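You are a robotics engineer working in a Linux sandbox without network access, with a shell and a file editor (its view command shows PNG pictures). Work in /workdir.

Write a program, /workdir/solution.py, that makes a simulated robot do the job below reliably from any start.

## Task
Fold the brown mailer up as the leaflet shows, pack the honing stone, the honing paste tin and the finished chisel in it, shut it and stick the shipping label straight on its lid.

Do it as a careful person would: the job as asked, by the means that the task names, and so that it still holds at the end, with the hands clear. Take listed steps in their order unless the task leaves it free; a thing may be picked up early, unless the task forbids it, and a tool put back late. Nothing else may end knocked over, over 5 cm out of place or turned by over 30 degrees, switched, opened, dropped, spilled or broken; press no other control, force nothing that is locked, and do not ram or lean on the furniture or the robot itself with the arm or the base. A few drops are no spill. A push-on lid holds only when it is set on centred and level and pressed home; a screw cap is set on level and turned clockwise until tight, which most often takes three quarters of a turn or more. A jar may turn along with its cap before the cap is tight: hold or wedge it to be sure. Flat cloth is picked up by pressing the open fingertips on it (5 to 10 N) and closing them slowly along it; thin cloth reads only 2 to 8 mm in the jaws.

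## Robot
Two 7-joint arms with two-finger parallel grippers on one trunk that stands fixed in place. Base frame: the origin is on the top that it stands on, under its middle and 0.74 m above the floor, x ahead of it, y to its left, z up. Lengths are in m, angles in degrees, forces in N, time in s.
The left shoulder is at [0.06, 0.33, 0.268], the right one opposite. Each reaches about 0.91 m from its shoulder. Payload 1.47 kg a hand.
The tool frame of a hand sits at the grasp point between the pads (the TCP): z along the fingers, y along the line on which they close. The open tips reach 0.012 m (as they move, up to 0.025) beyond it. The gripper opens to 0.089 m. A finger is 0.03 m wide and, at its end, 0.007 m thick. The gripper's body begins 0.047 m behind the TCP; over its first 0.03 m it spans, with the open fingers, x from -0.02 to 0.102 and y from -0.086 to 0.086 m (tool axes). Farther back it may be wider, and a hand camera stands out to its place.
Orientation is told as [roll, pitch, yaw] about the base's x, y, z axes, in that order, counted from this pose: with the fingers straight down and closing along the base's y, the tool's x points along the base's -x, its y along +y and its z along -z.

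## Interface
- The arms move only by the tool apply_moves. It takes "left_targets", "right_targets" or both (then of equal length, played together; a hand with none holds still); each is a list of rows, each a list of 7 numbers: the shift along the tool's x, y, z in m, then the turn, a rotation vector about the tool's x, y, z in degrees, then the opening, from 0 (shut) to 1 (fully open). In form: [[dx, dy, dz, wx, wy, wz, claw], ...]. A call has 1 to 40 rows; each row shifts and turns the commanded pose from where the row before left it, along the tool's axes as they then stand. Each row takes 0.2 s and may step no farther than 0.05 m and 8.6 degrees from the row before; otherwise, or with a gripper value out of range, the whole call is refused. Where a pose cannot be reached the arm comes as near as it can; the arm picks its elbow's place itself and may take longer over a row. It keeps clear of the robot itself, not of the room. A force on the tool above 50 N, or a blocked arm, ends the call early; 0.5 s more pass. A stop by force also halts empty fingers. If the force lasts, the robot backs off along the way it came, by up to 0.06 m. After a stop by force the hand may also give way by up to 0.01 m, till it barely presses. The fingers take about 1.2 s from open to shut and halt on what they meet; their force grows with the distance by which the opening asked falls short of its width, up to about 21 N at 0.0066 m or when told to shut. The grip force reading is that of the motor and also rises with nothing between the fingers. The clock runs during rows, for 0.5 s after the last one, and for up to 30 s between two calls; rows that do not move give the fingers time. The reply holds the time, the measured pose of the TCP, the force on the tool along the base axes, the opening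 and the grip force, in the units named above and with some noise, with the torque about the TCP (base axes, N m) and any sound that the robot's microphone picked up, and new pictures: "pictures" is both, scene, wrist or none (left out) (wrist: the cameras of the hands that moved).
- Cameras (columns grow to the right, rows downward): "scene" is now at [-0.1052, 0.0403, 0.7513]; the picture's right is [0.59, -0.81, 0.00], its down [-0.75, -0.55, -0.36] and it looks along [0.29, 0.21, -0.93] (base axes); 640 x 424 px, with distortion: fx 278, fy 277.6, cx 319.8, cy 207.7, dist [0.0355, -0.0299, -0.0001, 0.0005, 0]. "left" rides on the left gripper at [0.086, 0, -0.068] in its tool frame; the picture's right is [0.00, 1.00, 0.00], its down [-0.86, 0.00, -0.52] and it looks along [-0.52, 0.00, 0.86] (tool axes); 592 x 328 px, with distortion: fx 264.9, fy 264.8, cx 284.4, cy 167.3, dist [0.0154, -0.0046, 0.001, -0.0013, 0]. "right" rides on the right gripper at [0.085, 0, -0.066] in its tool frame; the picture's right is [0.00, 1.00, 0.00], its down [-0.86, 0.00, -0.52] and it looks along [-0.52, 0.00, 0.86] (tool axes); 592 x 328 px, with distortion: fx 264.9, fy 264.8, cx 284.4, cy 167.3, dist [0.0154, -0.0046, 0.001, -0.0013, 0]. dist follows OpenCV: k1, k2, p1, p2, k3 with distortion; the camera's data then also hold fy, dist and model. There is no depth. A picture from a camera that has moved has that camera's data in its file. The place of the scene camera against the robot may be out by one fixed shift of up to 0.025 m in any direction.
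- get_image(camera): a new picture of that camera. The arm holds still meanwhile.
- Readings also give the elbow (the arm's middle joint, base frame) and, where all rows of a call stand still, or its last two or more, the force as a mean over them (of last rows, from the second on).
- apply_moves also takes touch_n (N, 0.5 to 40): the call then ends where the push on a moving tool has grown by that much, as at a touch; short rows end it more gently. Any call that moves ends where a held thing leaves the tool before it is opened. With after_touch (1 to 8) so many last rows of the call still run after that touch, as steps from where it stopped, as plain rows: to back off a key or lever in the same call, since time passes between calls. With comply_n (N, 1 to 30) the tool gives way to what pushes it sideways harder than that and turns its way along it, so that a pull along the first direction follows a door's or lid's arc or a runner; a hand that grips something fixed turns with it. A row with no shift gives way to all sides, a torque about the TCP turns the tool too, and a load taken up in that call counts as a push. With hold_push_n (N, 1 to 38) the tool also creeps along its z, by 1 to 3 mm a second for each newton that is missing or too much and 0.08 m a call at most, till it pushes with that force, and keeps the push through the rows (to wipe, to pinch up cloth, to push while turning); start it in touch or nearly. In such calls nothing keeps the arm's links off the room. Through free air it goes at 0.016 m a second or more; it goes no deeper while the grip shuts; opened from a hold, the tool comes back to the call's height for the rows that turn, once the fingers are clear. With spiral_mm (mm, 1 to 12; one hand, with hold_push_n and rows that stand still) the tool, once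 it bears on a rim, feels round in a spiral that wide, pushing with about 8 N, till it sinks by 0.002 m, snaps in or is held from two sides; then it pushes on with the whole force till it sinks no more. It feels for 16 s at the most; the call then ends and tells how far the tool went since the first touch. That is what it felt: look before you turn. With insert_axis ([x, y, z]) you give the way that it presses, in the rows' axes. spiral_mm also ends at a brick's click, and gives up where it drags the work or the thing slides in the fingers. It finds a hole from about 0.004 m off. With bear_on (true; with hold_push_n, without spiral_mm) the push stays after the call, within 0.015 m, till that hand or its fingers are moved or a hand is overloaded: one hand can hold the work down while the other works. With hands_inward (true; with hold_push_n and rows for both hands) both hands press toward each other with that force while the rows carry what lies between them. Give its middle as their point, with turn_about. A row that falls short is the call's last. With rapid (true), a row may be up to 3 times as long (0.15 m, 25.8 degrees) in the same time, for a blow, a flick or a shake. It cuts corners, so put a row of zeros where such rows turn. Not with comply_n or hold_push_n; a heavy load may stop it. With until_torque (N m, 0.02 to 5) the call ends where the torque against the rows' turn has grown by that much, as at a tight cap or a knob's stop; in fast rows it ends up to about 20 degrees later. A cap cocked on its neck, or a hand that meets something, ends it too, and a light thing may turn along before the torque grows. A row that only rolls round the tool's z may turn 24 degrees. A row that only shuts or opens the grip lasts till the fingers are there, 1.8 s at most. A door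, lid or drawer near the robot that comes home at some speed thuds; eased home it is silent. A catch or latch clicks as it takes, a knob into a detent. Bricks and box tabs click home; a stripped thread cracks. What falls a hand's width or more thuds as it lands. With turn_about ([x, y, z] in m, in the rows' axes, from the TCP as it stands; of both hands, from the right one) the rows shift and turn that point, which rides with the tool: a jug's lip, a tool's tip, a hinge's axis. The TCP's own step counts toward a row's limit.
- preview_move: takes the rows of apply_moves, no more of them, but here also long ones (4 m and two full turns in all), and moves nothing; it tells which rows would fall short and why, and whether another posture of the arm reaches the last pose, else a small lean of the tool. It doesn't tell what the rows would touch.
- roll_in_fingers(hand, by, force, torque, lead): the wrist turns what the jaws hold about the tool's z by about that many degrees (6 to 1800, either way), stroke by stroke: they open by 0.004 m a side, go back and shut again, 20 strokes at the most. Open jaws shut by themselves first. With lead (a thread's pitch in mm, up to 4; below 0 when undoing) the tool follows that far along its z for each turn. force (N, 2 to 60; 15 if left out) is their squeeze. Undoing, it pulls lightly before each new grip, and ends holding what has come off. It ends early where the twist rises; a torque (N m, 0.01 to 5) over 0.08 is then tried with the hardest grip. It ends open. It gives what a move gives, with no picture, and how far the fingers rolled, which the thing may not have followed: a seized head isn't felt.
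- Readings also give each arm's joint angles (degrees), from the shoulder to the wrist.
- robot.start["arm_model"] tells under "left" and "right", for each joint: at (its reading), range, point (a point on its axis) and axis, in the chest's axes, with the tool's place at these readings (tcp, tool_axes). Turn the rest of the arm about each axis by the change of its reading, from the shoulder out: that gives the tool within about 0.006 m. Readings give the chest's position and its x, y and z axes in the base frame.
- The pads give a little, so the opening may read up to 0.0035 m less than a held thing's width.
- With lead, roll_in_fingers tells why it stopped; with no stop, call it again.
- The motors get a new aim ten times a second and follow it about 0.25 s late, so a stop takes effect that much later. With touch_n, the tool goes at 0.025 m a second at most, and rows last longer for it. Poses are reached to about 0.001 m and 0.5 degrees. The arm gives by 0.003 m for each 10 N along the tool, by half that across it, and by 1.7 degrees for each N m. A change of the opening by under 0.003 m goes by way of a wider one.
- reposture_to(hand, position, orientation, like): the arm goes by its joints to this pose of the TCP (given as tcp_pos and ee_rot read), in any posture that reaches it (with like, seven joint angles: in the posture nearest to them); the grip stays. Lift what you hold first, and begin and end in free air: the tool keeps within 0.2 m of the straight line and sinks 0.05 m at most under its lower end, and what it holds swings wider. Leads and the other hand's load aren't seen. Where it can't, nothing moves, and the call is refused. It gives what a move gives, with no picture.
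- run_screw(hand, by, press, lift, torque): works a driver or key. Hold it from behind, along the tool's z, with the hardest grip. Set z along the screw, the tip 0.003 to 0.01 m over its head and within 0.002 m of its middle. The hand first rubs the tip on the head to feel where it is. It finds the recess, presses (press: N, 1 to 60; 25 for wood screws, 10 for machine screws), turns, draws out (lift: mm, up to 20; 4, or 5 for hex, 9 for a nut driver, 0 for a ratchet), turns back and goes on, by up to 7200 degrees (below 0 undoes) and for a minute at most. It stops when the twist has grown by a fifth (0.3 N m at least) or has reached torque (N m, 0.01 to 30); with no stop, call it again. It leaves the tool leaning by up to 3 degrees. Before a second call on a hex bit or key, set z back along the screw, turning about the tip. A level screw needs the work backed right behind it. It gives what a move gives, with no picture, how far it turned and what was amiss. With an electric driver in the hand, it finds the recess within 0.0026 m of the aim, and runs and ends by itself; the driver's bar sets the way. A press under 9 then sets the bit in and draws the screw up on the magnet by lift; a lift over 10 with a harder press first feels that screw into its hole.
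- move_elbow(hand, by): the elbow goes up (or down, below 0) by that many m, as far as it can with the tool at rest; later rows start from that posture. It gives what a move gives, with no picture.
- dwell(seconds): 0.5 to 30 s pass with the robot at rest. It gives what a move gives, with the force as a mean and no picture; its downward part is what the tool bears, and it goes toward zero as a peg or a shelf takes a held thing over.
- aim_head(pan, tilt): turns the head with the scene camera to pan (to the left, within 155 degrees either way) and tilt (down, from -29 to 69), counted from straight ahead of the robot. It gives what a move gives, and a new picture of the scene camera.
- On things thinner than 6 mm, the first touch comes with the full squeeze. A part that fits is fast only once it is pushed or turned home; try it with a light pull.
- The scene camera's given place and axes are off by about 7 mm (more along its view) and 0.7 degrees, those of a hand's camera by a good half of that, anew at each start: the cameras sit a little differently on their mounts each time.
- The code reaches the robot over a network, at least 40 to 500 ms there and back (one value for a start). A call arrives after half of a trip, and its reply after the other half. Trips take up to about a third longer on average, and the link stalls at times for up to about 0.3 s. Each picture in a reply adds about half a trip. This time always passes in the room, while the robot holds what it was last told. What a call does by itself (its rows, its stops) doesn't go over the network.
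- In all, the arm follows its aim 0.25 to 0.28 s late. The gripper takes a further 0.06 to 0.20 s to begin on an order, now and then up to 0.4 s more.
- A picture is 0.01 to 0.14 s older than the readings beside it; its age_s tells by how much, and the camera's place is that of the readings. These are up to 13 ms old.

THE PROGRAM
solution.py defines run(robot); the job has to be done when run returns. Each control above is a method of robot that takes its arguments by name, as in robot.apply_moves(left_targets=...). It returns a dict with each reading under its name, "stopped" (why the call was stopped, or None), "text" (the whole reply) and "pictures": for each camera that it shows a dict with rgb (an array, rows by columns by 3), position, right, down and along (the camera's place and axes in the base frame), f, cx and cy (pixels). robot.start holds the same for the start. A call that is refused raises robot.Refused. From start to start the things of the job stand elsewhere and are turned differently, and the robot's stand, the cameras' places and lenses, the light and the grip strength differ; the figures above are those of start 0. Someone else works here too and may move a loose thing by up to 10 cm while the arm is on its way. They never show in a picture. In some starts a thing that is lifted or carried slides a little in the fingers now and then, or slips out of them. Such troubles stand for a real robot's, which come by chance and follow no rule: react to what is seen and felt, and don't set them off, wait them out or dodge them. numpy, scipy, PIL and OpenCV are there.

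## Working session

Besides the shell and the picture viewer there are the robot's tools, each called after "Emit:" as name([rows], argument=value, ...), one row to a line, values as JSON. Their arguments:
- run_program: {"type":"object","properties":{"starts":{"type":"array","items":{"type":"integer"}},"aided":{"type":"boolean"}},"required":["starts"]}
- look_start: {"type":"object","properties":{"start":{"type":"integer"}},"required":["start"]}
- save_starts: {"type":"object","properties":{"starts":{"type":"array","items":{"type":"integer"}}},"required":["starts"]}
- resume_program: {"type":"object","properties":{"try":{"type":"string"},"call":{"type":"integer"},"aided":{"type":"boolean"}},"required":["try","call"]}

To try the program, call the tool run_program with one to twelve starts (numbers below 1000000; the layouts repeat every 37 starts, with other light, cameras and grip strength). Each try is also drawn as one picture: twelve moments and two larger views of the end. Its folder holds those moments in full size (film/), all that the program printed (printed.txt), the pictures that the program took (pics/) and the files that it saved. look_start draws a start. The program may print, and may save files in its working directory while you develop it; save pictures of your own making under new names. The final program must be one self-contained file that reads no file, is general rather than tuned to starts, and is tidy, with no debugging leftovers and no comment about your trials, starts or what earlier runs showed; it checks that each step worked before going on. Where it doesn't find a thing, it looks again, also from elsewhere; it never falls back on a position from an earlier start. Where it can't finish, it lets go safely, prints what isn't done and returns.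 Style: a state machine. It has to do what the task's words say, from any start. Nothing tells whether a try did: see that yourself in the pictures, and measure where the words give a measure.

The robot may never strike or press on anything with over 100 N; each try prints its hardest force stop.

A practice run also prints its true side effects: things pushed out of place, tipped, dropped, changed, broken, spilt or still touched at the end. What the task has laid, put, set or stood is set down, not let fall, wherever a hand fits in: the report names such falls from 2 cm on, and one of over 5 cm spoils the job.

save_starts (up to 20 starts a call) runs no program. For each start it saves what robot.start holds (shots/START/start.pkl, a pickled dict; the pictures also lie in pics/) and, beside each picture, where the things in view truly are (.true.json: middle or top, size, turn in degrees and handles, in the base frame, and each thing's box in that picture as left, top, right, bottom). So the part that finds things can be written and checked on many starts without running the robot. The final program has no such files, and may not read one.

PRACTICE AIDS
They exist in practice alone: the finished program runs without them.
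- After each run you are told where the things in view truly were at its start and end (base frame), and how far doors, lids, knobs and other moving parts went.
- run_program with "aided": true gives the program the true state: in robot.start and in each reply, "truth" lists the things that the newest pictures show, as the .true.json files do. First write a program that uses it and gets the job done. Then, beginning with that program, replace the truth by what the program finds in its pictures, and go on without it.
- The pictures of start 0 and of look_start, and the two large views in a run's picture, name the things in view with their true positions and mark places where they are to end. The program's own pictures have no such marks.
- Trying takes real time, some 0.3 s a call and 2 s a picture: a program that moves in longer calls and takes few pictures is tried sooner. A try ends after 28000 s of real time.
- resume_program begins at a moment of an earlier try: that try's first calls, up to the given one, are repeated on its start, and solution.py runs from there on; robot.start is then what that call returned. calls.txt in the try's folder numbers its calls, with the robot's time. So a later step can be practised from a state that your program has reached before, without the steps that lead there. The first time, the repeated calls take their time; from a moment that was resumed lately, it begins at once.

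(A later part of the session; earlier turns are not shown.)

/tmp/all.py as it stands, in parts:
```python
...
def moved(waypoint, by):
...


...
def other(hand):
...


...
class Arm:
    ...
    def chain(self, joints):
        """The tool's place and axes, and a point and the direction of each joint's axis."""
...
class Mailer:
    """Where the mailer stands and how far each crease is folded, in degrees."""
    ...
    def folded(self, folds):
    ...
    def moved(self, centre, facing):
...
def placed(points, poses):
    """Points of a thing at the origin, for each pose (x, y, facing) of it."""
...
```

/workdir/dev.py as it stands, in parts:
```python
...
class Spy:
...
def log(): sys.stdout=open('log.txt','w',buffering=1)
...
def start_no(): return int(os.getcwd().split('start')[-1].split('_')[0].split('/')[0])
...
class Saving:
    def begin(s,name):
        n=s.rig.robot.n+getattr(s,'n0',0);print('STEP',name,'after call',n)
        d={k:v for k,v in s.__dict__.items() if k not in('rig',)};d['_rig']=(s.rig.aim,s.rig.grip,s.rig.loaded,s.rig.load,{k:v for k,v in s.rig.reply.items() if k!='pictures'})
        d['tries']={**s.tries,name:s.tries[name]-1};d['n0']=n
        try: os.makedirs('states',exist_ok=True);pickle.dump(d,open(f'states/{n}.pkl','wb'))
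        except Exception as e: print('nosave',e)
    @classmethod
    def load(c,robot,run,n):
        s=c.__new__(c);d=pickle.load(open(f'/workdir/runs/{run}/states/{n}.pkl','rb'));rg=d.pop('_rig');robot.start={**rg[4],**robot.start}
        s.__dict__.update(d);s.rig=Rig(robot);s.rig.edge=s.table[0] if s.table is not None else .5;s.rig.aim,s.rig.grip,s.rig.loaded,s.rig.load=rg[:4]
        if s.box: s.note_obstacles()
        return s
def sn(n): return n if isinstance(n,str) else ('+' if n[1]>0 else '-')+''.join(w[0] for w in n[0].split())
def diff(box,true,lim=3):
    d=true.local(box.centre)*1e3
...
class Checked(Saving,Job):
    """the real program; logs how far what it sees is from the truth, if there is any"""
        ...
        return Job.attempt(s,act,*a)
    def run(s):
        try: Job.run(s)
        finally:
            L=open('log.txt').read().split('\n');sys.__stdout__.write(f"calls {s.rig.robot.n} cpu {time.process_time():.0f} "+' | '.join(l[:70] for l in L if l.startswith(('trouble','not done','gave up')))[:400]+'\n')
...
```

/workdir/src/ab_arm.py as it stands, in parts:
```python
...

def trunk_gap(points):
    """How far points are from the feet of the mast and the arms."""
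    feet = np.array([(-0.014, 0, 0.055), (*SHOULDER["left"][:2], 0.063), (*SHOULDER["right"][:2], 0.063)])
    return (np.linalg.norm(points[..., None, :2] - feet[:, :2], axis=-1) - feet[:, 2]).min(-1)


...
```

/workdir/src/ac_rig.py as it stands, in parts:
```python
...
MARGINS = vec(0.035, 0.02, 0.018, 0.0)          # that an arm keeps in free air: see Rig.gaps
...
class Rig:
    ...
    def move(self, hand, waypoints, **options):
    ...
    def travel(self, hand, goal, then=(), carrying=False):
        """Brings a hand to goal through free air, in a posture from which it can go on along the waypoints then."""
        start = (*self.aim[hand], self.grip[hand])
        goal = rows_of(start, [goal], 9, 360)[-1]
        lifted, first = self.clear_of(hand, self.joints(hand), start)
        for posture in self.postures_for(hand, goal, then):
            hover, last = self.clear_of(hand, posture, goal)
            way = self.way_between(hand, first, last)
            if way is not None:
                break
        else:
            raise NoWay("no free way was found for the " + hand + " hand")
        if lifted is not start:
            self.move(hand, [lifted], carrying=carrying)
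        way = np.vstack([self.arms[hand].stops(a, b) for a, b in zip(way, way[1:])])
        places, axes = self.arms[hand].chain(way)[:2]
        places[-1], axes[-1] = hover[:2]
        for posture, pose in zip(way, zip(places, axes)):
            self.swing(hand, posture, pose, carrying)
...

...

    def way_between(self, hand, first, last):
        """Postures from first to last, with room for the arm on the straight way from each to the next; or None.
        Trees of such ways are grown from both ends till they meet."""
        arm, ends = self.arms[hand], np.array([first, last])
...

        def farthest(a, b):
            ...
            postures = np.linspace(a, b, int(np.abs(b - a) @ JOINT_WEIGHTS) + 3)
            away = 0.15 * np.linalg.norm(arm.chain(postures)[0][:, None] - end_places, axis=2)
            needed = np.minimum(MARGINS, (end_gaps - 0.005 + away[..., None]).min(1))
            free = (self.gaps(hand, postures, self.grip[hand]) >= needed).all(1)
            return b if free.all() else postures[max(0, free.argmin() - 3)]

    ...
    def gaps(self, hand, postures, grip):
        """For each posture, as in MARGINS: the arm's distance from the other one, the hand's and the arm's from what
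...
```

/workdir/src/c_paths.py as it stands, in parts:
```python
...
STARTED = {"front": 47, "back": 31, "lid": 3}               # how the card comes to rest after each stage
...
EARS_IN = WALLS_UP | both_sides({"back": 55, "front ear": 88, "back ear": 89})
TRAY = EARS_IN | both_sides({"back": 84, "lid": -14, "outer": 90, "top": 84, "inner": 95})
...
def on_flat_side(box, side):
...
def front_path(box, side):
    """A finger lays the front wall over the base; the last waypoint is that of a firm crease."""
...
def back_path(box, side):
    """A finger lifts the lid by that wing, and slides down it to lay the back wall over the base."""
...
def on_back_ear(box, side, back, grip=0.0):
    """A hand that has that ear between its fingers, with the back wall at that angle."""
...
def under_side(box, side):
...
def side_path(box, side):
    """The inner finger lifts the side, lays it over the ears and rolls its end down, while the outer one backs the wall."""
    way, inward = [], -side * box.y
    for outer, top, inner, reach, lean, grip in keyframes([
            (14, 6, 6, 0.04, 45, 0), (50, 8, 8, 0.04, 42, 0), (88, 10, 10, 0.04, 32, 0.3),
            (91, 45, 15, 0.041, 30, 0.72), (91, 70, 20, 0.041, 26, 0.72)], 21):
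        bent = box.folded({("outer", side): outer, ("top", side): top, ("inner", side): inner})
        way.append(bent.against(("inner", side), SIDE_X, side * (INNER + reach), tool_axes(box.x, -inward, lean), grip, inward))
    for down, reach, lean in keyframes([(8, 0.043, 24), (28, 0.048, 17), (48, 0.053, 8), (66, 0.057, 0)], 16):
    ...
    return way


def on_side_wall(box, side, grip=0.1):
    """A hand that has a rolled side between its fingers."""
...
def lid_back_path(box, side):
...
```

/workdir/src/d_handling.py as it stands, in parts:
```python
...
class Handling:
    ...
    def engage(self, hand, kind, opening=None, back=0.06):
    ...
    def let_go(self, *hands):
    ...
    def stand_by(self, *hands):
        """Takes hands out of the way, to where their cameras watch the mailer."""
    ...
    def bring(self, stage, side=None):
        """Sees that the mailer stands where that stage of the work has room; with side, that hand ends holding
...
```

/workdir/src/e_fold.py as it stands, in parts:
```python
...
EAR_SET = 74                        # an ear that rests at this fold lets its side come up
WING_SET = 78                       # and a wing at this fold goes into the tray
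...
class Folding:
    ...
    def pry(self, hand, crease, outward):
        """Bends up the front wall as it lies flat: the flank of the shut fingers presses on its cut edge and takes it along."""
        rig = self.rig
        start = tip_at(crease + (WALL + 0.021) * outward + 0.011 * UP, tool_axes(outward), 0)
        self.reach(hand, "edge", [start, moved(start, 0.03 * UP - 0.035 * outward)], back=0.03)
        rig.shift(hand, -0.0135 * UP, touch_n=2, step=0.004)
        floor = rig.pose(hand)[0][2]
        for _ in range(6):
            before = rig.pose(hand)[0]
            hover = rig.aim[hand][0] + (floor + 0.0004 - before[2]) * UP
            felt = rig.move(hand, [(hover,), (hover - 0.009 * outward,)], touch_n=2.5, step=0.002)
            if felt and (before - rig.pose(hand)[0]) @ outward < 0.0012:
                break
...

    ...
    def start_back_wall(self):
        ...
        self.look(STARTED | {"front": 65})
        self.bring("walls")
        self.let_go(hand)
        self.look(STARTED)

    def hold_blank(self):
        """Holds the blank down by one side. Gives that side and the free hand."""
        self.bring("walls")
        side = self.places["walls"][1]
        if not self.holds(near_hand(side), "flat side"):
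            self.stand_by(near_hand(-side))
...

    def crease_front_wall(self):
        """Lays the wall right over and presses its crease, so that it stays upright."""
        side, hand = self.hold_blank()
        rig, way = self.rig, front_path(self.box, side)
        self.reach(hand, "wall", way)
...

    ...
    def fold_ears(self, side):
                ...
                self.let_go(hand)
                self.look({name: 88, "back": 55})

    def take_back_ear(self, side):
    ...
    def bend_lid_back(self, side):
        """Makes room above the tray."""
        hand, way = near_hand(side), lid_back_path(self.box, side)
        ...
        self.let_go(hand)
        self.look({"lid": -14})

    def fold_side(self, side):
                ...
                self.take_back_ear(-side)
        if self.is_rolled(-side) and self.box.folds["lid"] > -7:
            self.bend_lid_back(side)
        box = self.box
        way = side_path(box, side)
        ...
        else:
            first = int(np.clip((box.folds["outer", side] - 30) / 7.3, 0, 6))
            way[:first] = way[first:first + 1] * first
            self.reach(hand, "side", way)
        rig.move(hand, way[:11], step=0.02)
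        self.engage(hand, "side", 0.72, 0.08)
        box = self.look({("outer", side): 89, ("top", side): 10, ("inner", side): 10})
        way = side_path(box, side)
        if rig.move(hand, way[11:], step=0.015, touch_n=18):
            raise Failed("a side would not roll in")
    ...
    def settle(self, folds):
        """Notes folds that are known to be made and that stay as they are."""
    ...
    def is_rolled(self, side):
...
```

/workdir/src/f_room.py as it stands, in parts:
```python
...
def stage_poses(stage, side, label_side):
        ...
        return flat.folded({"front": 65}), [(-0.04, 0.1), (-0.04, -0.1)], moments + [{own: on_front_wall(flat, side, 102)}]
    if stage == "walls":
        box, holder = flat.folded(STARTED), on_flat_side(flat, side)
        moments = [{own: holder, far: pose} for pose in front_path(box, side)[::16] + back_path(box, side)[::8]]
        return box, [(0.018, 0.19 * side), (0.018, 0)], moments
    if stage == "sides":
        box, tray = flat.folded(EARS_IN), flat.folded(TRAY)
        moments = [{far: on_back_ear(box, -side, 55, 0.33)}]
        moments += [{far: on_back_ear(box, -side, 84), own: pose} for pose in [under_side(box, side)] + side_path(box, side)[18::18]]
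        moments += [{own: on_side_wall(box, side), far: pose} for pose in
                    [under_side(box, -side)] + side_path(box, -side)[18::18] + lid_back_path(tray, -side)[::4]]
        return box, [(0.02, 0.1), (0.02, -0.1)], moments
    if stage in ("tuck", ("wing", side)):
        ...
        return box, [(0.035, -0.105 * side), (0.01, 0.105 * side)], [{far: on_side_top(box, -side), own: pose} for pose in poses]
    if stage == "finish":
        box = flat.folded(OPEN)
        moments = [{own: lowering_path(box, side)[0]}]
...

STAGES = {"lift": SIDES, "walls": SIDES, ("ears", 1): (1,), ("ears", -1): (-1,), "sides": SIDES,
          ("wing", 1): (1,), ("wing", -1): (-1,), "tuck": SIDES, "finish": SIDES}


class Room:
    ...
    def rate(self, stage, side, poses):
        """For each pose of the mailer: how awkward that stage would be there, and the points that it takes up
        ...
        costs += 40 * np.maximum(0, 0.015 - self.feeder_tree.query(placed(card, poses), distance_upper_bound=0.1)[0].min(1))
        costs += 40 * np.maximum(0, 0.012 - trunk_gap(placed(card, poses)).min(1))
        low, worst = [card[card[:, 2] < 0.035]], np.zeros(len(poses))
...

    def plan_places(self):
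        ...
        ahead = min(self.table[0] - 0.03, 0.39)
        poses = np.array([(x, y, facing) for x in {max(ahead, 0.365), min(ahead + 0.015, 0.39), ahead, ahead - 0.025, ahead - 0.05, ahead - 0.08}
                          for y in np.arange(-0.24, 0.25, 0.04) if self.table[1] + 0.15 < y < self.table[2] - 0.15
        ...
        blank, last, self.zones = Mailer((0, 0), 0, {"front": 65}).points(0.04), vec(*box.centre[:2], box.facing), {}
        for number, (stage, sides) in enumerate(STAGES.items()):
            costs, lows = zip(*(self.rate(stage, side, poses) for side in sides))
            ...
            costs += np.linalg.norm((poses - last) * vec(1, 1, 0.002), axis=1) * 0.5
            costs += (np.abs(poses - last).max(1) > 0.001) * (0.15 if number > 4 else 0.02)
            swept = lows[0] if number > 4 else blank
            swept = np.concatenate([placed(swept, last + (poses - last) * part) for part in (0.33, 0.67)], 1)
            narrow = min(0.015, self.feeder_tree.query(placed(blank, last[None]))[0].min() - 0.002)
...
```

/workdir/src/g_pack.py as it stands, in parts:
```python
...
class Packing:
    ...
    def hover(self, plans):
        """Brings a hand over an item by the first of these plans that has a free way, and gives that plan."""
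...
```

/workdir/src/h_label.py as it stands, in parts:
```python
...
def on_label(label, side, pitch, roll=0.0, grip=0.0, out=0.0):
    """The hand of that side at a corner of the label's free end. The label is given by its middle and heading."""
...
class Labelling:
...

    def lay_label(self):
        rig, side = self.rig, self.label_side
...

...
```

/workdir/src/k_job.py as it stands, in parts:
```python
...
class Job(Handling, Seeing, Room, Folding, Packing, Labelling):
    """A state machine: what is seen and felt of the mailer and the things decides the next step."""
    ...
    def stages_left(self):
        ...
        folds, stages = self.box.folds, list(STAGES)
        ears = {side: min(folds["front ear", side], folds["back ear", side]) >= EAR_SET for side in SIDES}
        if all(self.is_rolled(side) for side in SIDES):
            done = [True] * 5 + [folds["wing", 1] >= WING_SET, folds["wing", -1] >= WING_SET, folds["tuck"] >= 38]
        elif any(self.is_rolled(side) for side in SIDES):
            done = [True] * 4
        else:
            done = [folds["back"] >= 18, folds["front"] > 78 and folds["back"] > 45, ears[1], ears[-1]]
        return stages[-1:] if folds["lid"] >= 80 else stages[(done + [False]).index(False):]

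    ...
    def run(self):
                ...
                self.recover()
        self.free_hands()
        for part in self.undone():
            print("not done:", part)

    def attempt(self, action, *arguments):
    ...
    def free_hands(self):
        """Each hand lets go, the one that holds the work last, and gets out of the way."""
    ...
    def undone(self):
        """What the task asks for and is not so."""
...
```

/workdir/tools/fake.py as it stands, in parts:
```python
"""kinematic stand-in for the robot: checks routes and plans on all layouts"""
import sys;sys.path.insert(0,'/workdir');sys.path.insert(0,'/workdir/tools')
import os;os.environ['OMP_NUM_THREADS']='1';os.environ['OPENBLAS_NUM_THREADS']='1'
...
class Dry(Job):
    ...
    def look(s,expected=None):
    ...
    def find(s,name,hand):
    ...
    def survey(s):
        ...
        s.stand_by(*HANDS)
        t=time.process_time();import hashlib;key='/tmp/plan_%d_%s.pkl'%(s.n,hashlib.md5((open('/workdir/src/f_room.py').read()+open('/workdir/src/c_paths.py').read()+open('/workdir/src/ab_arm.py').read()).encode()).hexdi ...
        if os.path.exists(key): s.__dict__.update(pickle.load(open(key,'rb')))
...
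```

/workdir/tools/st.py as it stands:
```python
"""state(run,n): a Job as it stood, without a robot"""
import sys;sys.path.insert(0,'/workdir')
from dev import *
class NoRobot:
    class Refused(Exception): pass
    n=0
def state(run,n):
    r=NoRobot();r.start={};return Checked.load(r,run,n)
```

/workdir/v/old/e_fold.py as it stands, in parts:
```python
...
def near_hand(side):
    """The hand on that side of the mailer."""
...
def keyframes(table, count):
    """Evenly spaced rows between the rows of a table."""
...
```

```bash
cd /workdir; cat > /tmp/e.py <<'E'
import sys;sys.path.insert(0,'/workdir/tools')
from sub import sub
# taking
sub('src/g_pack.py','''        rig = self.rig
        for _ in range(6):
            if name not in self.items:
                break
            item = self.items[name]
            _, hand, (place, axes, grip), laid, goal = self.hover(planner(item))
            if not self.find(name, hand) or name not in self.items:
                continue
''','''        rig, hidden = self.rig, False
        for _ in range(6):
            if name not in self.items:
                break
            item = self.items[name]
            _, hand, (place, axes, grip), laid, goal = self.hover(planner(item))
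            hidden = not hidden and not self.find(name, hand)       # one that shows only from afar is next taken by that
            if hidden or name not in self.items:
                continue
''')
# sides
sub('src/c_paths.py','''    way, inward = [], -side * box.y
    for outer, top, inner, reach, lean, grip in keyframes([
            (14, 6, 6, 0.04, 45, 0), (50, 8, 8, 0.04, 42, 0), (88, 10, 10, 0.04, 32, 0.3),
            (91, 45, 15, 0.041, 30, 0.72), (91, 70, 20, 0.041, 26, 0.72)], 21):
        bent = box.folded({("outer", side): outer, ("top", side): top, ("inner", side): inner})
''','''    way, inward, names = [], -side * box.y, [(kind, side) for kind in ("outer", "top", "inner")]
    least = np.minimum(vec(*(box.folds[name] for name in names)) - (20, 4, 4), (88, 70, 20))
    for *folds, reach, lean, grip in keyframes([
            (14, 6, 6, 0.04, 45, 0), (50, 8, 8, 0.04, 42, 0), (88, 10, 10, 0.04, 32, 0.3),
            (91, 45, 15, 0.041, 30, 0.72), (91, 70, 20, 0.041, 26, 0.72)], 21):
        bent, grip = box.folded(dict(zip(names, np.maximum(folds, least)))), max(grip, np.interp(least[1], (10, 45), (0, 0.72)))
''')
sub('src/e_fold.py','''        if self.is_rolled(-side) and self.box.folds["lid"] > -7:
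            self.bend_lid_back(side)
''','''        if self.box.folds["lid"] > -7:
            self.bend_lid_back(side)
''')
sub('src/e_fold.py','''            first = int(np.clip((box.folds["outer", side] - 30) / 7.3, 0, 6))
            way[:first] = way[first:first + 1] * first
            self.reach(hand, "side", way)
        rig.move(hand, way[:11], step=0.02)
        self.engage(hand, "side", 0.72, 0.08)
        box = self.look({("outer", side): 89, ("top", side): 10, ("inner", side): 10})
        way = side_path(box, side)
''','''            self.reach(hand, "side", way)
        rig.move(hand, way[:11], step=0.02)
        self.engage(hand, "side", 0.72, 0.08)
        box = self.look({("outer", side): 89} | {(kind, side): max(8, box.folds[kind, side]) for kind in ("top", "inner")})
        way = side_path(box, side)
''')
sub('src/e_fold.py','''        """Makes room above the tray."""''','''        """Takes the lid's wings out of the way of the sides."""''')
sub('src/e_fold.py','''        self.look({"lid": -14})
''','''        self.look({"lid": -14, "back": 84})
''')
sub('src/e_fold.py','''                self.look({name: 88, "back": 55})
''','''                if self.look({name: 88, "back": 55}).folds[name] >= EAR_SET:
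                    self.settle({name: self.box.folds[name]})
''')
sub('src/f_room.py','''        box, tray = flat.folded(EARS_IN), flat.folded(TRAY)
        moments = [{far: on_back_ear(box, -side, 55, 0.33)}]
        moments += [{far: on_back_ear(box, -side, 84), own: pose} for pose in [under_side(box, side)] + side_path(box, side)[18::18]]
        moments += [{own: on_side_wall(box, side), far: pose} for pose in
                    [under_side(box, -side)] + side_path(box, -side)[18::18] + lid_back_path(tray, -side)[::4]]
''','''        box = flat.folded(EARS_IN)
        moments = [{far: on_back_ear(box, -side, 55, 0.33)}]
        moments += [{far: on_back_ear(box, -side, 84), own: pose} for pose in
                    lid_back_path(box.folded({"back": 84}), side)[::4] + [under_side(box, side)] + side_path(box, side)[18::18]]
        moments += [{own: on_side_wall(box, side), far: pose} for pose in [under_side(box, -side)] + side_path(box, -side)[18::18]]
''')
# label
sub('src/h_label.py','''    def lay_label(self):''','''    def return_label(self):
        """Lays a label that cannot be used back on its feeder."""
        hand, laid = near_hand(self.label_side), on_label(self.feeder, self.label_side, 25)
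        self.stand_by(other(hand))
        self.go(hand, moved(laid, 0.06 * UP), [laid])
        self.rig.move(hand, [moved(laid, 0.004 * UP)], step=0.01, touch_n=6)
        self.engage(hand, "label", 0.1, 0.05)
        self.label_state = "on its feeder"

    def lay_label(self):''')
sub('src/k_job.py','''        self.free_hands()
        for part in self.undone():''','''        if self.label_state == "in hand":
            self.attempt(self.return_label)
        self.free_hands()
        for part in self.undone():''')
sub('src/f_room.py','return box, [(0.018, 0.19 * side), (0.018, 0)], moments','return box, [(0.018, 0.19 * side), (0.018, 0.08 * side), (-0.01, 0)], moments')
sub('src/ab_arm.py','''def trunk_gap(points):
    """How far points are from the feet of the mast and the arms."""
''','''def trunk_gap(points):
    """How far points are from the feet of the mast and the arms, as seen from above."""
''')
sub('src/f_room.py','''        costs += 40 * np.maximum(0, 0.012 - trunk_gap(placed(card, poses)).min(1))''','''        costs += 40 * np.maximum(0, np.where(card[:, 2] < 0.05, 0.012, -0.005) - trunk_gap(placed(card, poses))).max(1)''')
sub('src/f_room.py','''{max(ahead, 0.365), min(ahead + 0.015, 0.39), ahead, ahead - 0.025, ahead - 0.05, ahead - 0.08}''','''{0.365, *np.minimum(ahead + vec(0.03, 0.015, 0, -0.025, -0.05, -0.08), 0.39)}''')
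E
python3 /tmp/e.py; time python3 tools/fake.py -p 26 5
```

```text
5 35s -1 8 1 li(0.36,-0.16,-10,s-1,0.17) wa(0.36,-0.16,0,s1,0.03) e(0.36,-0.16,0,s1,0.00) e(0.36,-0.16,0,s-1,0.00) si(0.36,-0.16,0,s-1,0.03) w(0.36,-0.16,0,s1,0.00) w(0.36,-0.16,0,s-1,0.09) tu(0.36,-0.16,0,s-1,0.00) fi(0.33,-0.08,10,s-1,0.21)
26 36s 1 0 1 li(0.31,0.16,20,s1,0.44) wa(0.31,0.12,-20,s-1,1.34) e(0.28,0.12,-20,s1,0.15) e(0.28,0.16,0,s-1,0.05) si(0.28,0.04,0,s1,0.13) w(0.23,0.04,-30,s1,0.33) w(0.23,-0.04,30,s-1,0.36) tu(0.23,-0.04,30,s-1,0.10) fi(0.26,0.12,0,s1,0.34)
real	0m40.368s
user	1m13.210s
sys	0m4.409s
```

```bash
cd /workdir; cat > /tmp/p.py <<'E'
import sys;sys.path.insert(0,'/workdir/tools')
from st import *
import dev
s=state('069_start26',142)
poses=np.array([(x,y,f) for x in (.26,.28,.3,.315,.33) for y in np.arange(-.24,.25,.03) for f in range(-50,51,10)])
def sp(stage,side,ls):
    own,far,flat=near_hand(side),near_hand(-side),Mailer((0,0),0);box=flat.folded(STARTED);holder=on_flat_side(flat,side)
    if stage=='f': return box,[(0.018,0.19*side),(0.018,0.08*side),(-.01,0)],[{own:holder,far:p} for p in front_path(box,side)[::16]]
    holder=moved(holder,vec(HX,0,0))
    return box,[(HX+0.015,0.19*side),(-.01,0.08*side),(-.02,0)],[{own:holder,far:p} for p in back_path(box,side)[::8]]
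dev.stage_poses=sp
for stage,HX in(('f',0),('b',0),('b',-.035)):
    for side in SIDES:
        c=s.rate(stage,side,poses)[0];k=np.argsort(c)[:3];print(stage,HX,side,[(poses[i].round(2).tolist(),round(float(c[i]),2)) for i in k])
E
python3 /tmp/p.py
```

```text
f 0 1 [([0.3, -0.12, 10.0], 0.0), ([0.32, -0.12, 50.0], 0.0), ([0.28, -0.12, 0.0], 0.0)]
f 0 -1 [([0.28, 0.12, 0.0], 0.0), ([0.3, 0.12, -10.0], 0.0), ([0.32, 0.12, -20.0], 0.0)]
b 0 1 [([0.33, -0.15, 10.0], 0.47), ([0.33, 0.03, 10.0], 0.85), ([0.33, -0.12, 10.0], 0.89)]
b 0 -1 [([0.33, 0.15, -10.0], 0.47), ([0.33, -0.03, -10.0], 0.85), ([0.33, 0.12, -10.0], 0.89)]
b -0.035 1 [([0.3, -0.12, -10.0], 0.34), ([0.3, -0.06, -10.0], 0.4), ([0.33, -0.18, 0.0], 0.41)]
b -0.035 -1 [([0.3, 0.12, 10.0], 0.34), ([0.3, 0.06, 10.0], 0.4), ([0.33, 0.18, 0.0], 0.41)]
```

```bash
cd /workdir; cat > /tmp/e.py <<'E'
import sys;sys.path.insert(0,'/workdir/tools')
from sub import sub
sub('src/f_room.py','''    if stage == "walls":
        box, holder = flat.folded(STARTED), on_flat_side(flat, side)
        moments = [{own: holder, far: pose} for pose in front_path(box, side)[::16] + back_path(box, side)[::8]]
        return box, [(0.018, 0.19 * side), (0.018, 0.08 * side), (-0.01, 0)], moments
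''','''    if stage in ("front", "back"):
        box, ahead = flat.folded(STARTED), 0.018 if stage == "front" else -0.01
        poses = front_path(box, side)[::16] if stage == "front" else back_path(box, side)[::8]
        feet = [(0.018, 0.19 * side), (ahead, 0.08 * side), (-0.02, 0)]
        return box, feet, [{own: on_flat_side(flat, side), far: pose} for pose in poses]
''')
sub('src/f_room.py','''STAGES = {"lift": SIDES, "walls": SIDES, ("ears", 1): (1,), ("ears", -1): (-1,), "sides": SIDES,
          ("wing", 1): (1,), ("wing", -1): (-1,), "tuck": SIDES, "finish": SIDES}
''','''BLANK_STAGES = {"lift": SIDES, "front": SIDES, "back": SIDES, ("ears", 1): (1,), ("ears", -1): (-1,), "sides": SIDES}
STAGES = BLANK_STAGES | {("wing", 1): (1,), ("wing", -1): (-1,), "tuck": SIDES, "finish": SIDES}
''')
sub('src/f_room.py','''        for number, (stage, sides) in enumerate(STAGES.items()):''','''        for stage, sides in STAGES.items():''')
sub('src/f_room.py','''            costs += (np.abs(poses - last).max(1) > 0.001) * (0.15 if number > 4 else 0.02)
            swept = lows[0] if number > 4 else blank
''','''            costs += (np.abs(poses - last).max(1) > 0.001) * (0.02 if stage in BLANK_STAGES and stage != "back" else 0.15)
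            swept = blank if stage in BLANK_STAGES else lows[0]
''')
sub('src/f_room.py','''            if stage == "finish":
                hull''','''            if stage == "back":
                costs += [[0.1 * (side != self.places["front"][1])] for side in sides]
            if stage == "finish":
                hull''')
sub('src/e_fold.py','''        self.bring("walls")
        self.let_go(hand)''','''        self.bring("front")
        self.let_go(hand)''')
sub('src/e_fold.py','''    def hold_blank(self):
        """Holds the blank down by one side. Gives that side and the free hand."""
        self.bring("walls")
        side = self.places["walls"][1]
''','''    def hold_blank(self, stage):
        """Holds the blank down by one side. Gives that side and the free hand."""
        self.bring(stage)
        side = self.places[stage][1]
''')
sub('src/e_fold.py','''        side, hand = self.hold_blank()
        rig, way''','''        side, hand = self.hold_blank("front")
        rig, way''')
sub('src/e_fold.py','''        side, hand = self.hold_blank()
        rig, box''','''        side, hand = self.hold_blank("back")
        rig, box''')
sub('src/k_job.py','''        ears = {side: min(folds["front ear", side], folds["back ear", side]) >= EAR_SET for side in SIDES}
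        if all(self.is_rolled(side) for side in SIDES):
            done = [True] * 5 + [folds["wing", 1] >= WING_SET, folds["wing", -1] >= WING_SET, folds["tuck"] >= 38]
        elif any(self.is_rolled(side) for side in SIDES):
            done = [True] * 4
        else:
            done = [folds["back"] >= 18, folds["front"] > 78 and folds["back"] > 45, ears[1], ears[-1]]
''','''        ears = np.array([[folds[name, side] >= EAR_SET for name in ("front ear", "back ear")] for side in SIDES])
        if all(self.is_rolled(side) for side in SIDES):
            done = [True] * 6 + [folds["wing", 1] >= WING_SET, folds["wing", -1] >= WING_SET, folds["tuck"] >= 38]
        elif any(self.is_rolled(side) for side in SIDES):
            done = [True] * 5
        else:
            done = [*(ears.any() | (vec(folds["back"], folds["front"], folds["back"]) > (12, 78, 45))), *ears.all(1)]
''')
sub('src/k_job.py','''        if stage == "walls":
            return (self.crease_front_wall if folds["front"] <= 78 else self.raise_back_wall,)
''','''        if stage in ("front", "back"):
            return (self.crease_front_wall if stage == "front" else self.raise_back_wall,)
''')
# carried things stay over the table
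sub('src/ac_rig.py','''            way = self.way_between(hand, first, last)
''','''            way = (carrying and self.way_between(hand, first, last, self.edge - 0.015)) or self.way_between(hand, first, last)
''')
sub('src/ac_rig.py','''    def way_between(self, hand, first, last):
        """Postures from first to last, with room for the arm on the straight way from each to the next; or None.
        Trees of such ways are grown from both ends till they meet."""''','''    def way_between(self, hand, first, last, bound=np.inf):
        """Postures from first to last, with room for the arm on the straight way from each to the next, and with the
        hand no farther ahead than bound; or None. Trees of such ways are grown from both ends till they meet."""''')
sub('src/ac_rig.py','''            away = 0.15 * np.linalg.norm(arm.chain(postures)[0][:, None] - end_places, axis=2)
            needed = np.minimum(MARGINS, (end_gaps - 0.005 + away[..., None]).min(1))
            free = (self.gaps(hand, postures, self.grip[hand]) >= needed).all(1)
''','''            places = arm.chain(postures)[0]
            away = 0.15 * np.linalg.norm(places[:, None] - end_places, axis=2)
            needed = np.minimum(MARGINS, (end_gaps - 0.005 + away[..., None]).min(1))
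            free = (self.gaps(hand, postures, self.grip[hand]) >= needed).all(1)
            free &= places[:, 0] < max(bound, end_places[:, 0].max() + 0.01)
''')
sub('dev.py','''    def run(s):
        try: Job.run(s)''','''    @classmethod
    def drive(c,robot):
        log()
        if robot.start['time_s']>1:
            import json;run,n=json.load(open('/workdir/resume.json'))[str(start_no())];print('RESUMED',run,n);c.load(Spy(robot),run,n).run()
        else: c(Spy(robot)).run()
    def run(s):
        try: Job.run(s)''')
E
python3 /tmp/e.py; cat > solution.py <<'E'
import sys
sys.path.insert(0,'/workdir')
from dev import *
def run(robot): Checked.drive(robot)
E
time python3 tools/fake.py 26 25
```

```text
26 36s 1 0 1 li(0.31,0.16,20,s1,0.44) fr(0.30,0.16,10,s1,0.08) ba(0.31,0.12,-20,s-1,1.56) e(0.28,0.12,-20,s1,0.15) e(0.28,0.16,0,s-1,0.05) si(0.28,0.04,0,s1,0.13) w(0.23,0.04,-30,s1,0.33) w(0.23,-0.04,30,s-1,0.36) tu(0.23,-0.04,30,s-1,0.10) fi(0.26,0.12,0,s1,0.34)
25 47s -1 8 1 li(0.37,-0.08,0,s-1,0.21) fr(0.35,-0.08,0,s1,0.03) ba(0.35,-0.08,0,s1,0.00) e(0.35,-0.12,-30,s1,0.09) e(0.35,-0.08,20,s-1,0.13) si(0.35,-0.08,0,s-1,0.11) w(0.33,-0.16,0,s1,0.19) w(0.33,-0.20,20,s-1,0.20) tu(0.33,-0.20,20,s-1,0.07) fi(0.33,-0.12,0,s-1,0.23)
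    ok 25 698s robot, 78s cpu, swings 103 ['hisel']
   elbow [-21. -15.  66. 162.  30.  27.  17.] [ 38.  -7.   0. 164.   0.  24.  38.]
    26 ('shift_aside', 'honing stone') no free way was found for the right hand ['shift_aside:173', 'go:49', 'travel:151'] 
real	2m49.861s
user	4m1.941s
sys	0m4.485s
```

```bash
cd /workdir; python3 - <<'E'
import sys;sys.path.insert(0,'/workdir/tools')
from sub import sub
sub('src/f_room.py','vec(0.03, 0.015, 0, -0.025, -0.05, -0.08)','vec(0.05, 0.025, 0, -0.025, -0.05, -0.08)')
E
python3 -c "import dev"
```

```text
(no output)
```

Emit:
run_program(starts=[8,12,1,2,6,11,13,17,20,28,32,34], aided=true)

```text
start 8: the program did not end by itself; ended at 49 s after 24 calls; force stops 0; side effects: none; picture: runs/070_start8/film.png
truly, at the start (base frame, m): brown mailer middle [0.231, 0.17, 0.002], turned 118.0 degrees; honing stone middle [0.13, -0.204, 0.009], turned 6.0 degrees; brown mailer inside top [0.227, 0.168, 0.003], turned 118.0 degrees; honing paste tin middle [0.28, -0.258, 0.009], turned 125.0 degrees; finished chisel middle [0.196, -0.118, 0.01], turned 174.0 degrees; brown mailer right front ear middle [0.248, 0.33, 0.002], turned to -0.0 degrees (shut 90.0, open 0.0); brown mailer front wall middle [0.312, 0.214, 0.002], turned to 0.0 degrees (shut 90.0, open 0.0); brown mailer left inner wall middle [0.331, -0.014, 0.002], turned to 0.0 degrees (shut 90.0, open 0.0); brown mailer left wall top middle [0.314, 0.016, 0.002], turned to 0.0 degrees (shut 90.0, open 0.0); brown mailer left outer wall middle [0.298, 0.047, 0.002], turned to 0.0 degrees (shut 90.0, open 0.0); brown mailer right outer wall middle [0.164, 0.293, 0.002], turned to 0.0 degrees (shut 90.0, open 0.0); brown mailer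 left front ear middle [0.375, 0.097, 0.002], turned to -0.0 degrees (shut 90.0, open 0.0); brown mailer left back ear middle [0.213, 0.01, 0.002], turned to 0.0 degrees (shut 90.0, open 0.0); brown mailer left lid wing middle [0.125, -0.024, 0.002], turned to 0.0 degrees (shut 90.0, open 0.0); brown mailer right back ear middle [0.087, 0.242, 0.002], turned to 0.0 degrees (shut 90.0, open 0.0); brown mailer back wall middle [0.149, 0.125, 0.002], turned to -0.0 degrees (shut 90.0, open 0.0)
truly, at the end (base frame, m): brown mailer middle [0.231, 0.17, 0.002], turned 118.0 degrees; honing stone middle [0.13, -0.204, 0.009], turned 6.0 degrees; brown mailer inside top [0.227, 0.168, 0.003], turned 118.0 degrees; honing paste tin middle [0.28, -0.258, 0.009], turned 125.0 degrees; finished chisel middle [0.196, -0.118, 0.01], turned 174.0 degrees; shipping label middle [0.085, 0.523, 0.075], turned 109.0 degrees; maple dowel middle [0.137, -0.622, 0.033], turned 90.0 degrees; maple dowel middle [0.137, -0.664, 0.033], turned 90.0 degrees; maple dowel middle [0.137, -0.706, 0.033], turned 90.0 degrees; dowel rack middle [0.137, -0.685, 0.011], turned 90.0 degrees; brown mailer right front ear middle [0.248, 0.33, 0.002], turned to -0.0 degrees (shut 90.0, open 0.0); maple dowel middle [0.137, -0.748, 0.033], turned 90.0 degrees; label feeder middle [0.054, 0.512, 0.038], turned 109.0 degrees; brown mailer right inner wall middle [0.131, 0.354, 0.002], turned to 0.0 degrees (shut 90.0, open 0.0); brown mailer right wall top middle [0.148, 0.324, 0.002], turned to 0.0 degrees (shut 90.0, open 0.0)
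truly, parts that move: brown mailer right front ear turns from 90 (shut) to 0 (open) degrees: -0 at the start, -0 to -0 on the way, -0 at the end; brown mailer front wall turns from 90 (shut) to 0 (open) degrees: 0 at the start, 0 to 0 on the way, 0 at the end; brown mailer left inner wall turns from 90 (shut) to 0 (open) degrees: 0 at the start, 0 to 0 on the way, 0 at the end; brown mailer left wall top turns from 90 (shut) to 0 (open) degrees: 0 at the start, 0 to 0 on the way, 0 at the end; brown mailer left outer wall turns from 90 (shut) to 0 (open) degrees: 0 at the start, 0 to 0 on the way, 0 at the end; brown mailer right outer wall turns from 90 (shut) to 0 (open) degrees: 0 at the start, 0 to 0 on the way, 0 at the end; brown mailer left front ear turns from 90 (shut) to 0 (open) degrees: -0 at the start, -0 to -0 on the way, -0 at the end; brown mailer left back ear turns from 90 (shut) to 0 (open) degrees: 0 at the start, 0 to 0 on the way, 0 at the end

start 12: the program did not end by itself; ended at 55 s after 22 calls; force stops 0; side effects: none; picture: runs/070_start12/film.png
truly, at the start (base frame, m): brown mailer middle [0.27, 0.108, 0.002], turned 91.0 degrees; honing stone middle [0.118, -0.136, 0.009], turned -94.0 degrees; brown mailer inside top [0.266, 0.108, 0.003], turned 91.0 degrees; honing paste tin middle [0.273, -0.35, 0.009], turned -53.0 degrees; finished chisel middle [0.355, -0.15, 0.01], turned -85.0 degrees; shipping label middle [0.258, 0.521, 0.075], turned 118.0 degrees; brown mailer right front ear middle [0.359, 0.242, 0.002], turned to -0.0 degrees (shut 90.0, open 0.0); brown mailer right outer wall middle [0.268, 0.248, 0.002], turned to 0.0 degrees (shut 90.0, open 0.0); brown mailer front wall middle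 [0.363, 0.11, 0.002], turned to 0.0 degrees (shut 90.0, open 0.0); brown mailer right wall top middle [0.267, 0.283, 0.002], turned to 0.0 degrees (shut 90.0, open 0.0); brown mailer right inner wall middle [0.266, 0.317, 0.002], turned to 0.0 degrees (shut 90.0, open 0.0); brown mailer left inner wall middle [0.273, -0.101, 0.002], turned to 0.0 degrees (shut 90.0, open 0.0); brown mailer right back ear middle [0.176, 0.239, 0.002], turned to 0.0 degrees (shut 90.0, open 0.0); brown mailer left front ear middle [0.364, -0.023, 0.002], turned to -0.0 degrees (shut 90.0, open 0.0); brown mailer left wall top middle [0.273, -0.067, 0.002], turned to 0.0 degrees (shut 90.0, open 0.0); brown mailer left outer wall middle [0.272, -0.032, 0.002], turned to 0.0 degrees (shut 90.0, open 0.0)
truly, at the end (base frame, m): brown mailer middle [0.27, 0.108, 0.002], turned 91.0 degrees; honing stone middle [0.118, -0.136, 0.009], turned -94.0 degrees; brown mailer inside top [0.266, 0.108, 0.003], turned 91.0 degrees; honing paste tin middle [0.273, -0.35, 0.009], turned -53.0 degrees; finished chisel middle [0.355, -0.15, 0.01], turned -85.0 degrees; maple dowel middle [0.187, -0.672, 0.033], turned 90.0 degrees; maple dowel middle [0.187, -0.714, 0.033], turned 90.0 degrees; maple dowel middle [0.187, -0.756, 0.033], turned 90.0 degrees; dowel rack middle [0.187, -0.735, 0.011], turned 90.0 degrees; brown mailer right inner wall middle [0.266, 0.317, 0.002], turned to 0.0 degrees (shut 90.0, open 0.0); maple dowel middle [0.187, -0.798, 0.033], turned 90.0 degrees; brown mailer right wall top middle [0.267, 0.283, 0.002], turned to 0.0 degrees (shut 90.0, open 0.0); brown mailer right front ear middle [0.359, 0.242, 0.002], turned to -0.0 degrees (shut 90.0, open 0.0); brown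 mailer right outer wall middle [0.268, 0.248, 0.002], turned to 0.0 degrees (shut 90.0, open 0.0)
truly, parts that move: brown mailer right front ear turns from 90 (shut) to 0 (open) degrees: -0 at the start, -0 to -0 on the way, -0 at the end; brown mailer right outer wall turns from 90 (shut) to 0 (open) degrees: 0 at the start, 0 to 0 on the way, 0 at the end; brown mailer front wall turns from 90 (shut) to 0 (open) degrees: 0 at the start, 0 to 0 on the way, 0 at the end; brown mailer right wall top turns from 90 (shut) to 0 (open) degrees: 0 at the start, 0 to 0 on the way, 0 at the end; brown mailer right inner wall turns from 90 (shut) to 0 (open) degrees: 0 at the start, 0 to 0 on the way, 0 at the end; brown mailer left inner wall turns from 90 (shut) to 0 (open) degrees: 0 at the start, 0 to 0 on the way, 0 at the end; brown mailer right back ear turns from 90 (shut) to 0 (open) degrees: 0 at the start, 0 to 0 on the way, 0 at the end; brown mailer left front ear turns from 90 (shut) to 0 (open) degrees: -0 at the start, -0 to -0 on the way, -0 at the end

start 1: the program did not end by itself; ended at 50 s after 22 calls; force stops 0; side effects: none; picture: runs/070_start1/film.png
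truly, at the start (base frame, m): brown mailer middle [0.235, 0.093, 0.002], turned 115.0 degrees; honing stone middle [0.304, -0.29, 0.009], turned -125.0 degrees; brown mailer inside top [0.231, 0.091, 0.003], turned 115.0 degrees; honing paste tin middle [0.372, -0.135, 0.011], turned -164.0 degrees; finished chisel middle [0.166, -0.137, 0.01], turned 13.0 degrees; brown mailer left inner wall middle [0.322, -0.098, 0.002], turned to -0.0 degrees (shut 90.0, open 0.0); brown mailer left wall top middle [0.308, -0.066, 0.002], turned to -0.0 degrees (shut 90.0, open 0.0); brown mailer left outer wall middle [0.293, -0.035, 0.002], turned to 0.0 degrees (shut 90.0, open 0.0); brown mailer left front ear middle [0.373, 0.01, 0.002], turned to 0.0 degrees (shut 90.0, open 0.0); brown mailer front wall middle [0.319, 0.131, 0.002], turned to 0.0 degrees (shut 90.0, open 0.0); brown mailer left back ear middle [0.206, -0.066, 0.002], turned to 0.0 degrees (shut 90.0, open 0.0); brown mailer right front ear middle [0.263, 0.251, 0.002], turned to 0.0 degrees (shut 90.0, open 0.0); brown mailer right outer wall middle [0.177, 0.22, 0.002], turned to 0.0 degrees (shut 90.0, open 0.0); brown mailer left lid wing middle [0.116, -0.094, 0.002], turned to 0.0 degrees (shut 90.0, open 0.0); brown mailer right wall top middle [0.162, 0.252, 0.002], turned to 0.0 degrees (shut 90.0, open 0.0); brown mailer back wall middle [0.15, 0.054, 0.002], turned to -0.0 degrees (shut 90.0, open 0.0)
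truly, at the end (base frame, m): brown mailer middle [0.235, 0.093, 0.002], turned 115.0 degrees; honing stone middle [0.304, -0.29, 0.009], turned -125.0 degrees; brown mailer inside top [0.231, 0.091, 0.003], turned 115.0 degrees; honing paste tin middle [0.372, -0.135, 0.011], turned -164.0 degrees; finished chisel middle [0.166, -0.137, 0.01], turned 13.0 degrees; maple dowel middle [0.187, -0.672, 0.033], turned 90.0 degrees; maple dowel middle [0.187, -0.714, 0.033], turned 90.0 degrees; label feeder middle [0.127, 0.49, 0.038], turned 119.0 degrees; maple dowel middle [0.187, -0.756, 0.033], turned 90.0 degrees; dowel rack middle [0.187, -0.735, 0.011], turned 90.0 degrees; maple dowel middle [0.187, -0.798, 0.033], turned 90.0 degrees; brown mailer right front ear middle [0.263, 0.251, 0.002], turned to 0.0 degrees (shut 90.0, open 0.0)
truly, parts that move: brown mailer left inner wall turns from 90 (shut) to 0 (open) degrees: -0 at the start, -0 to -0 on the way, -0 at the end; brown mailer left wall top turns from 90 (shut) to 0 (open) degrees: -0 at the start, -0 to -0 on the way, -0 at the end; brown mailer left outer wall turns from 90 (shut) to 0 (open) degrees: 0 at the start, 0 to 0 on the way, 0 at the end; brown mailer left front ear turns from 90 (shut) to 0 (open) degrees: 0 at the start, 0 to 0 on the way, 0 at the end; brown mailer front wall turns from 90 (shut) to 0 (open) degrees: 0 at the start, 0 to 0 on the way, 0 at the end; brown mailer left back ear turns from 90 (shut) to 0 (open) degrees: 0 at the start, 0 to 0 on the way, 0 at the end; brown mailer right front ear turns from 90 (shut) to 0 (open) degrees: 0 at the start, 0 to 0 on the way, 0 at the end; brown mailer right outer wall turns from 90 (shut) to 0 (open) degrees: 0 at the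 start, 0 to 0 on the way, 0 at the end

start 2: the program ran to its end; ended at 1049 s after 557 calls; force stops 0; side effects: none; picture: runs/070_start2/film.png
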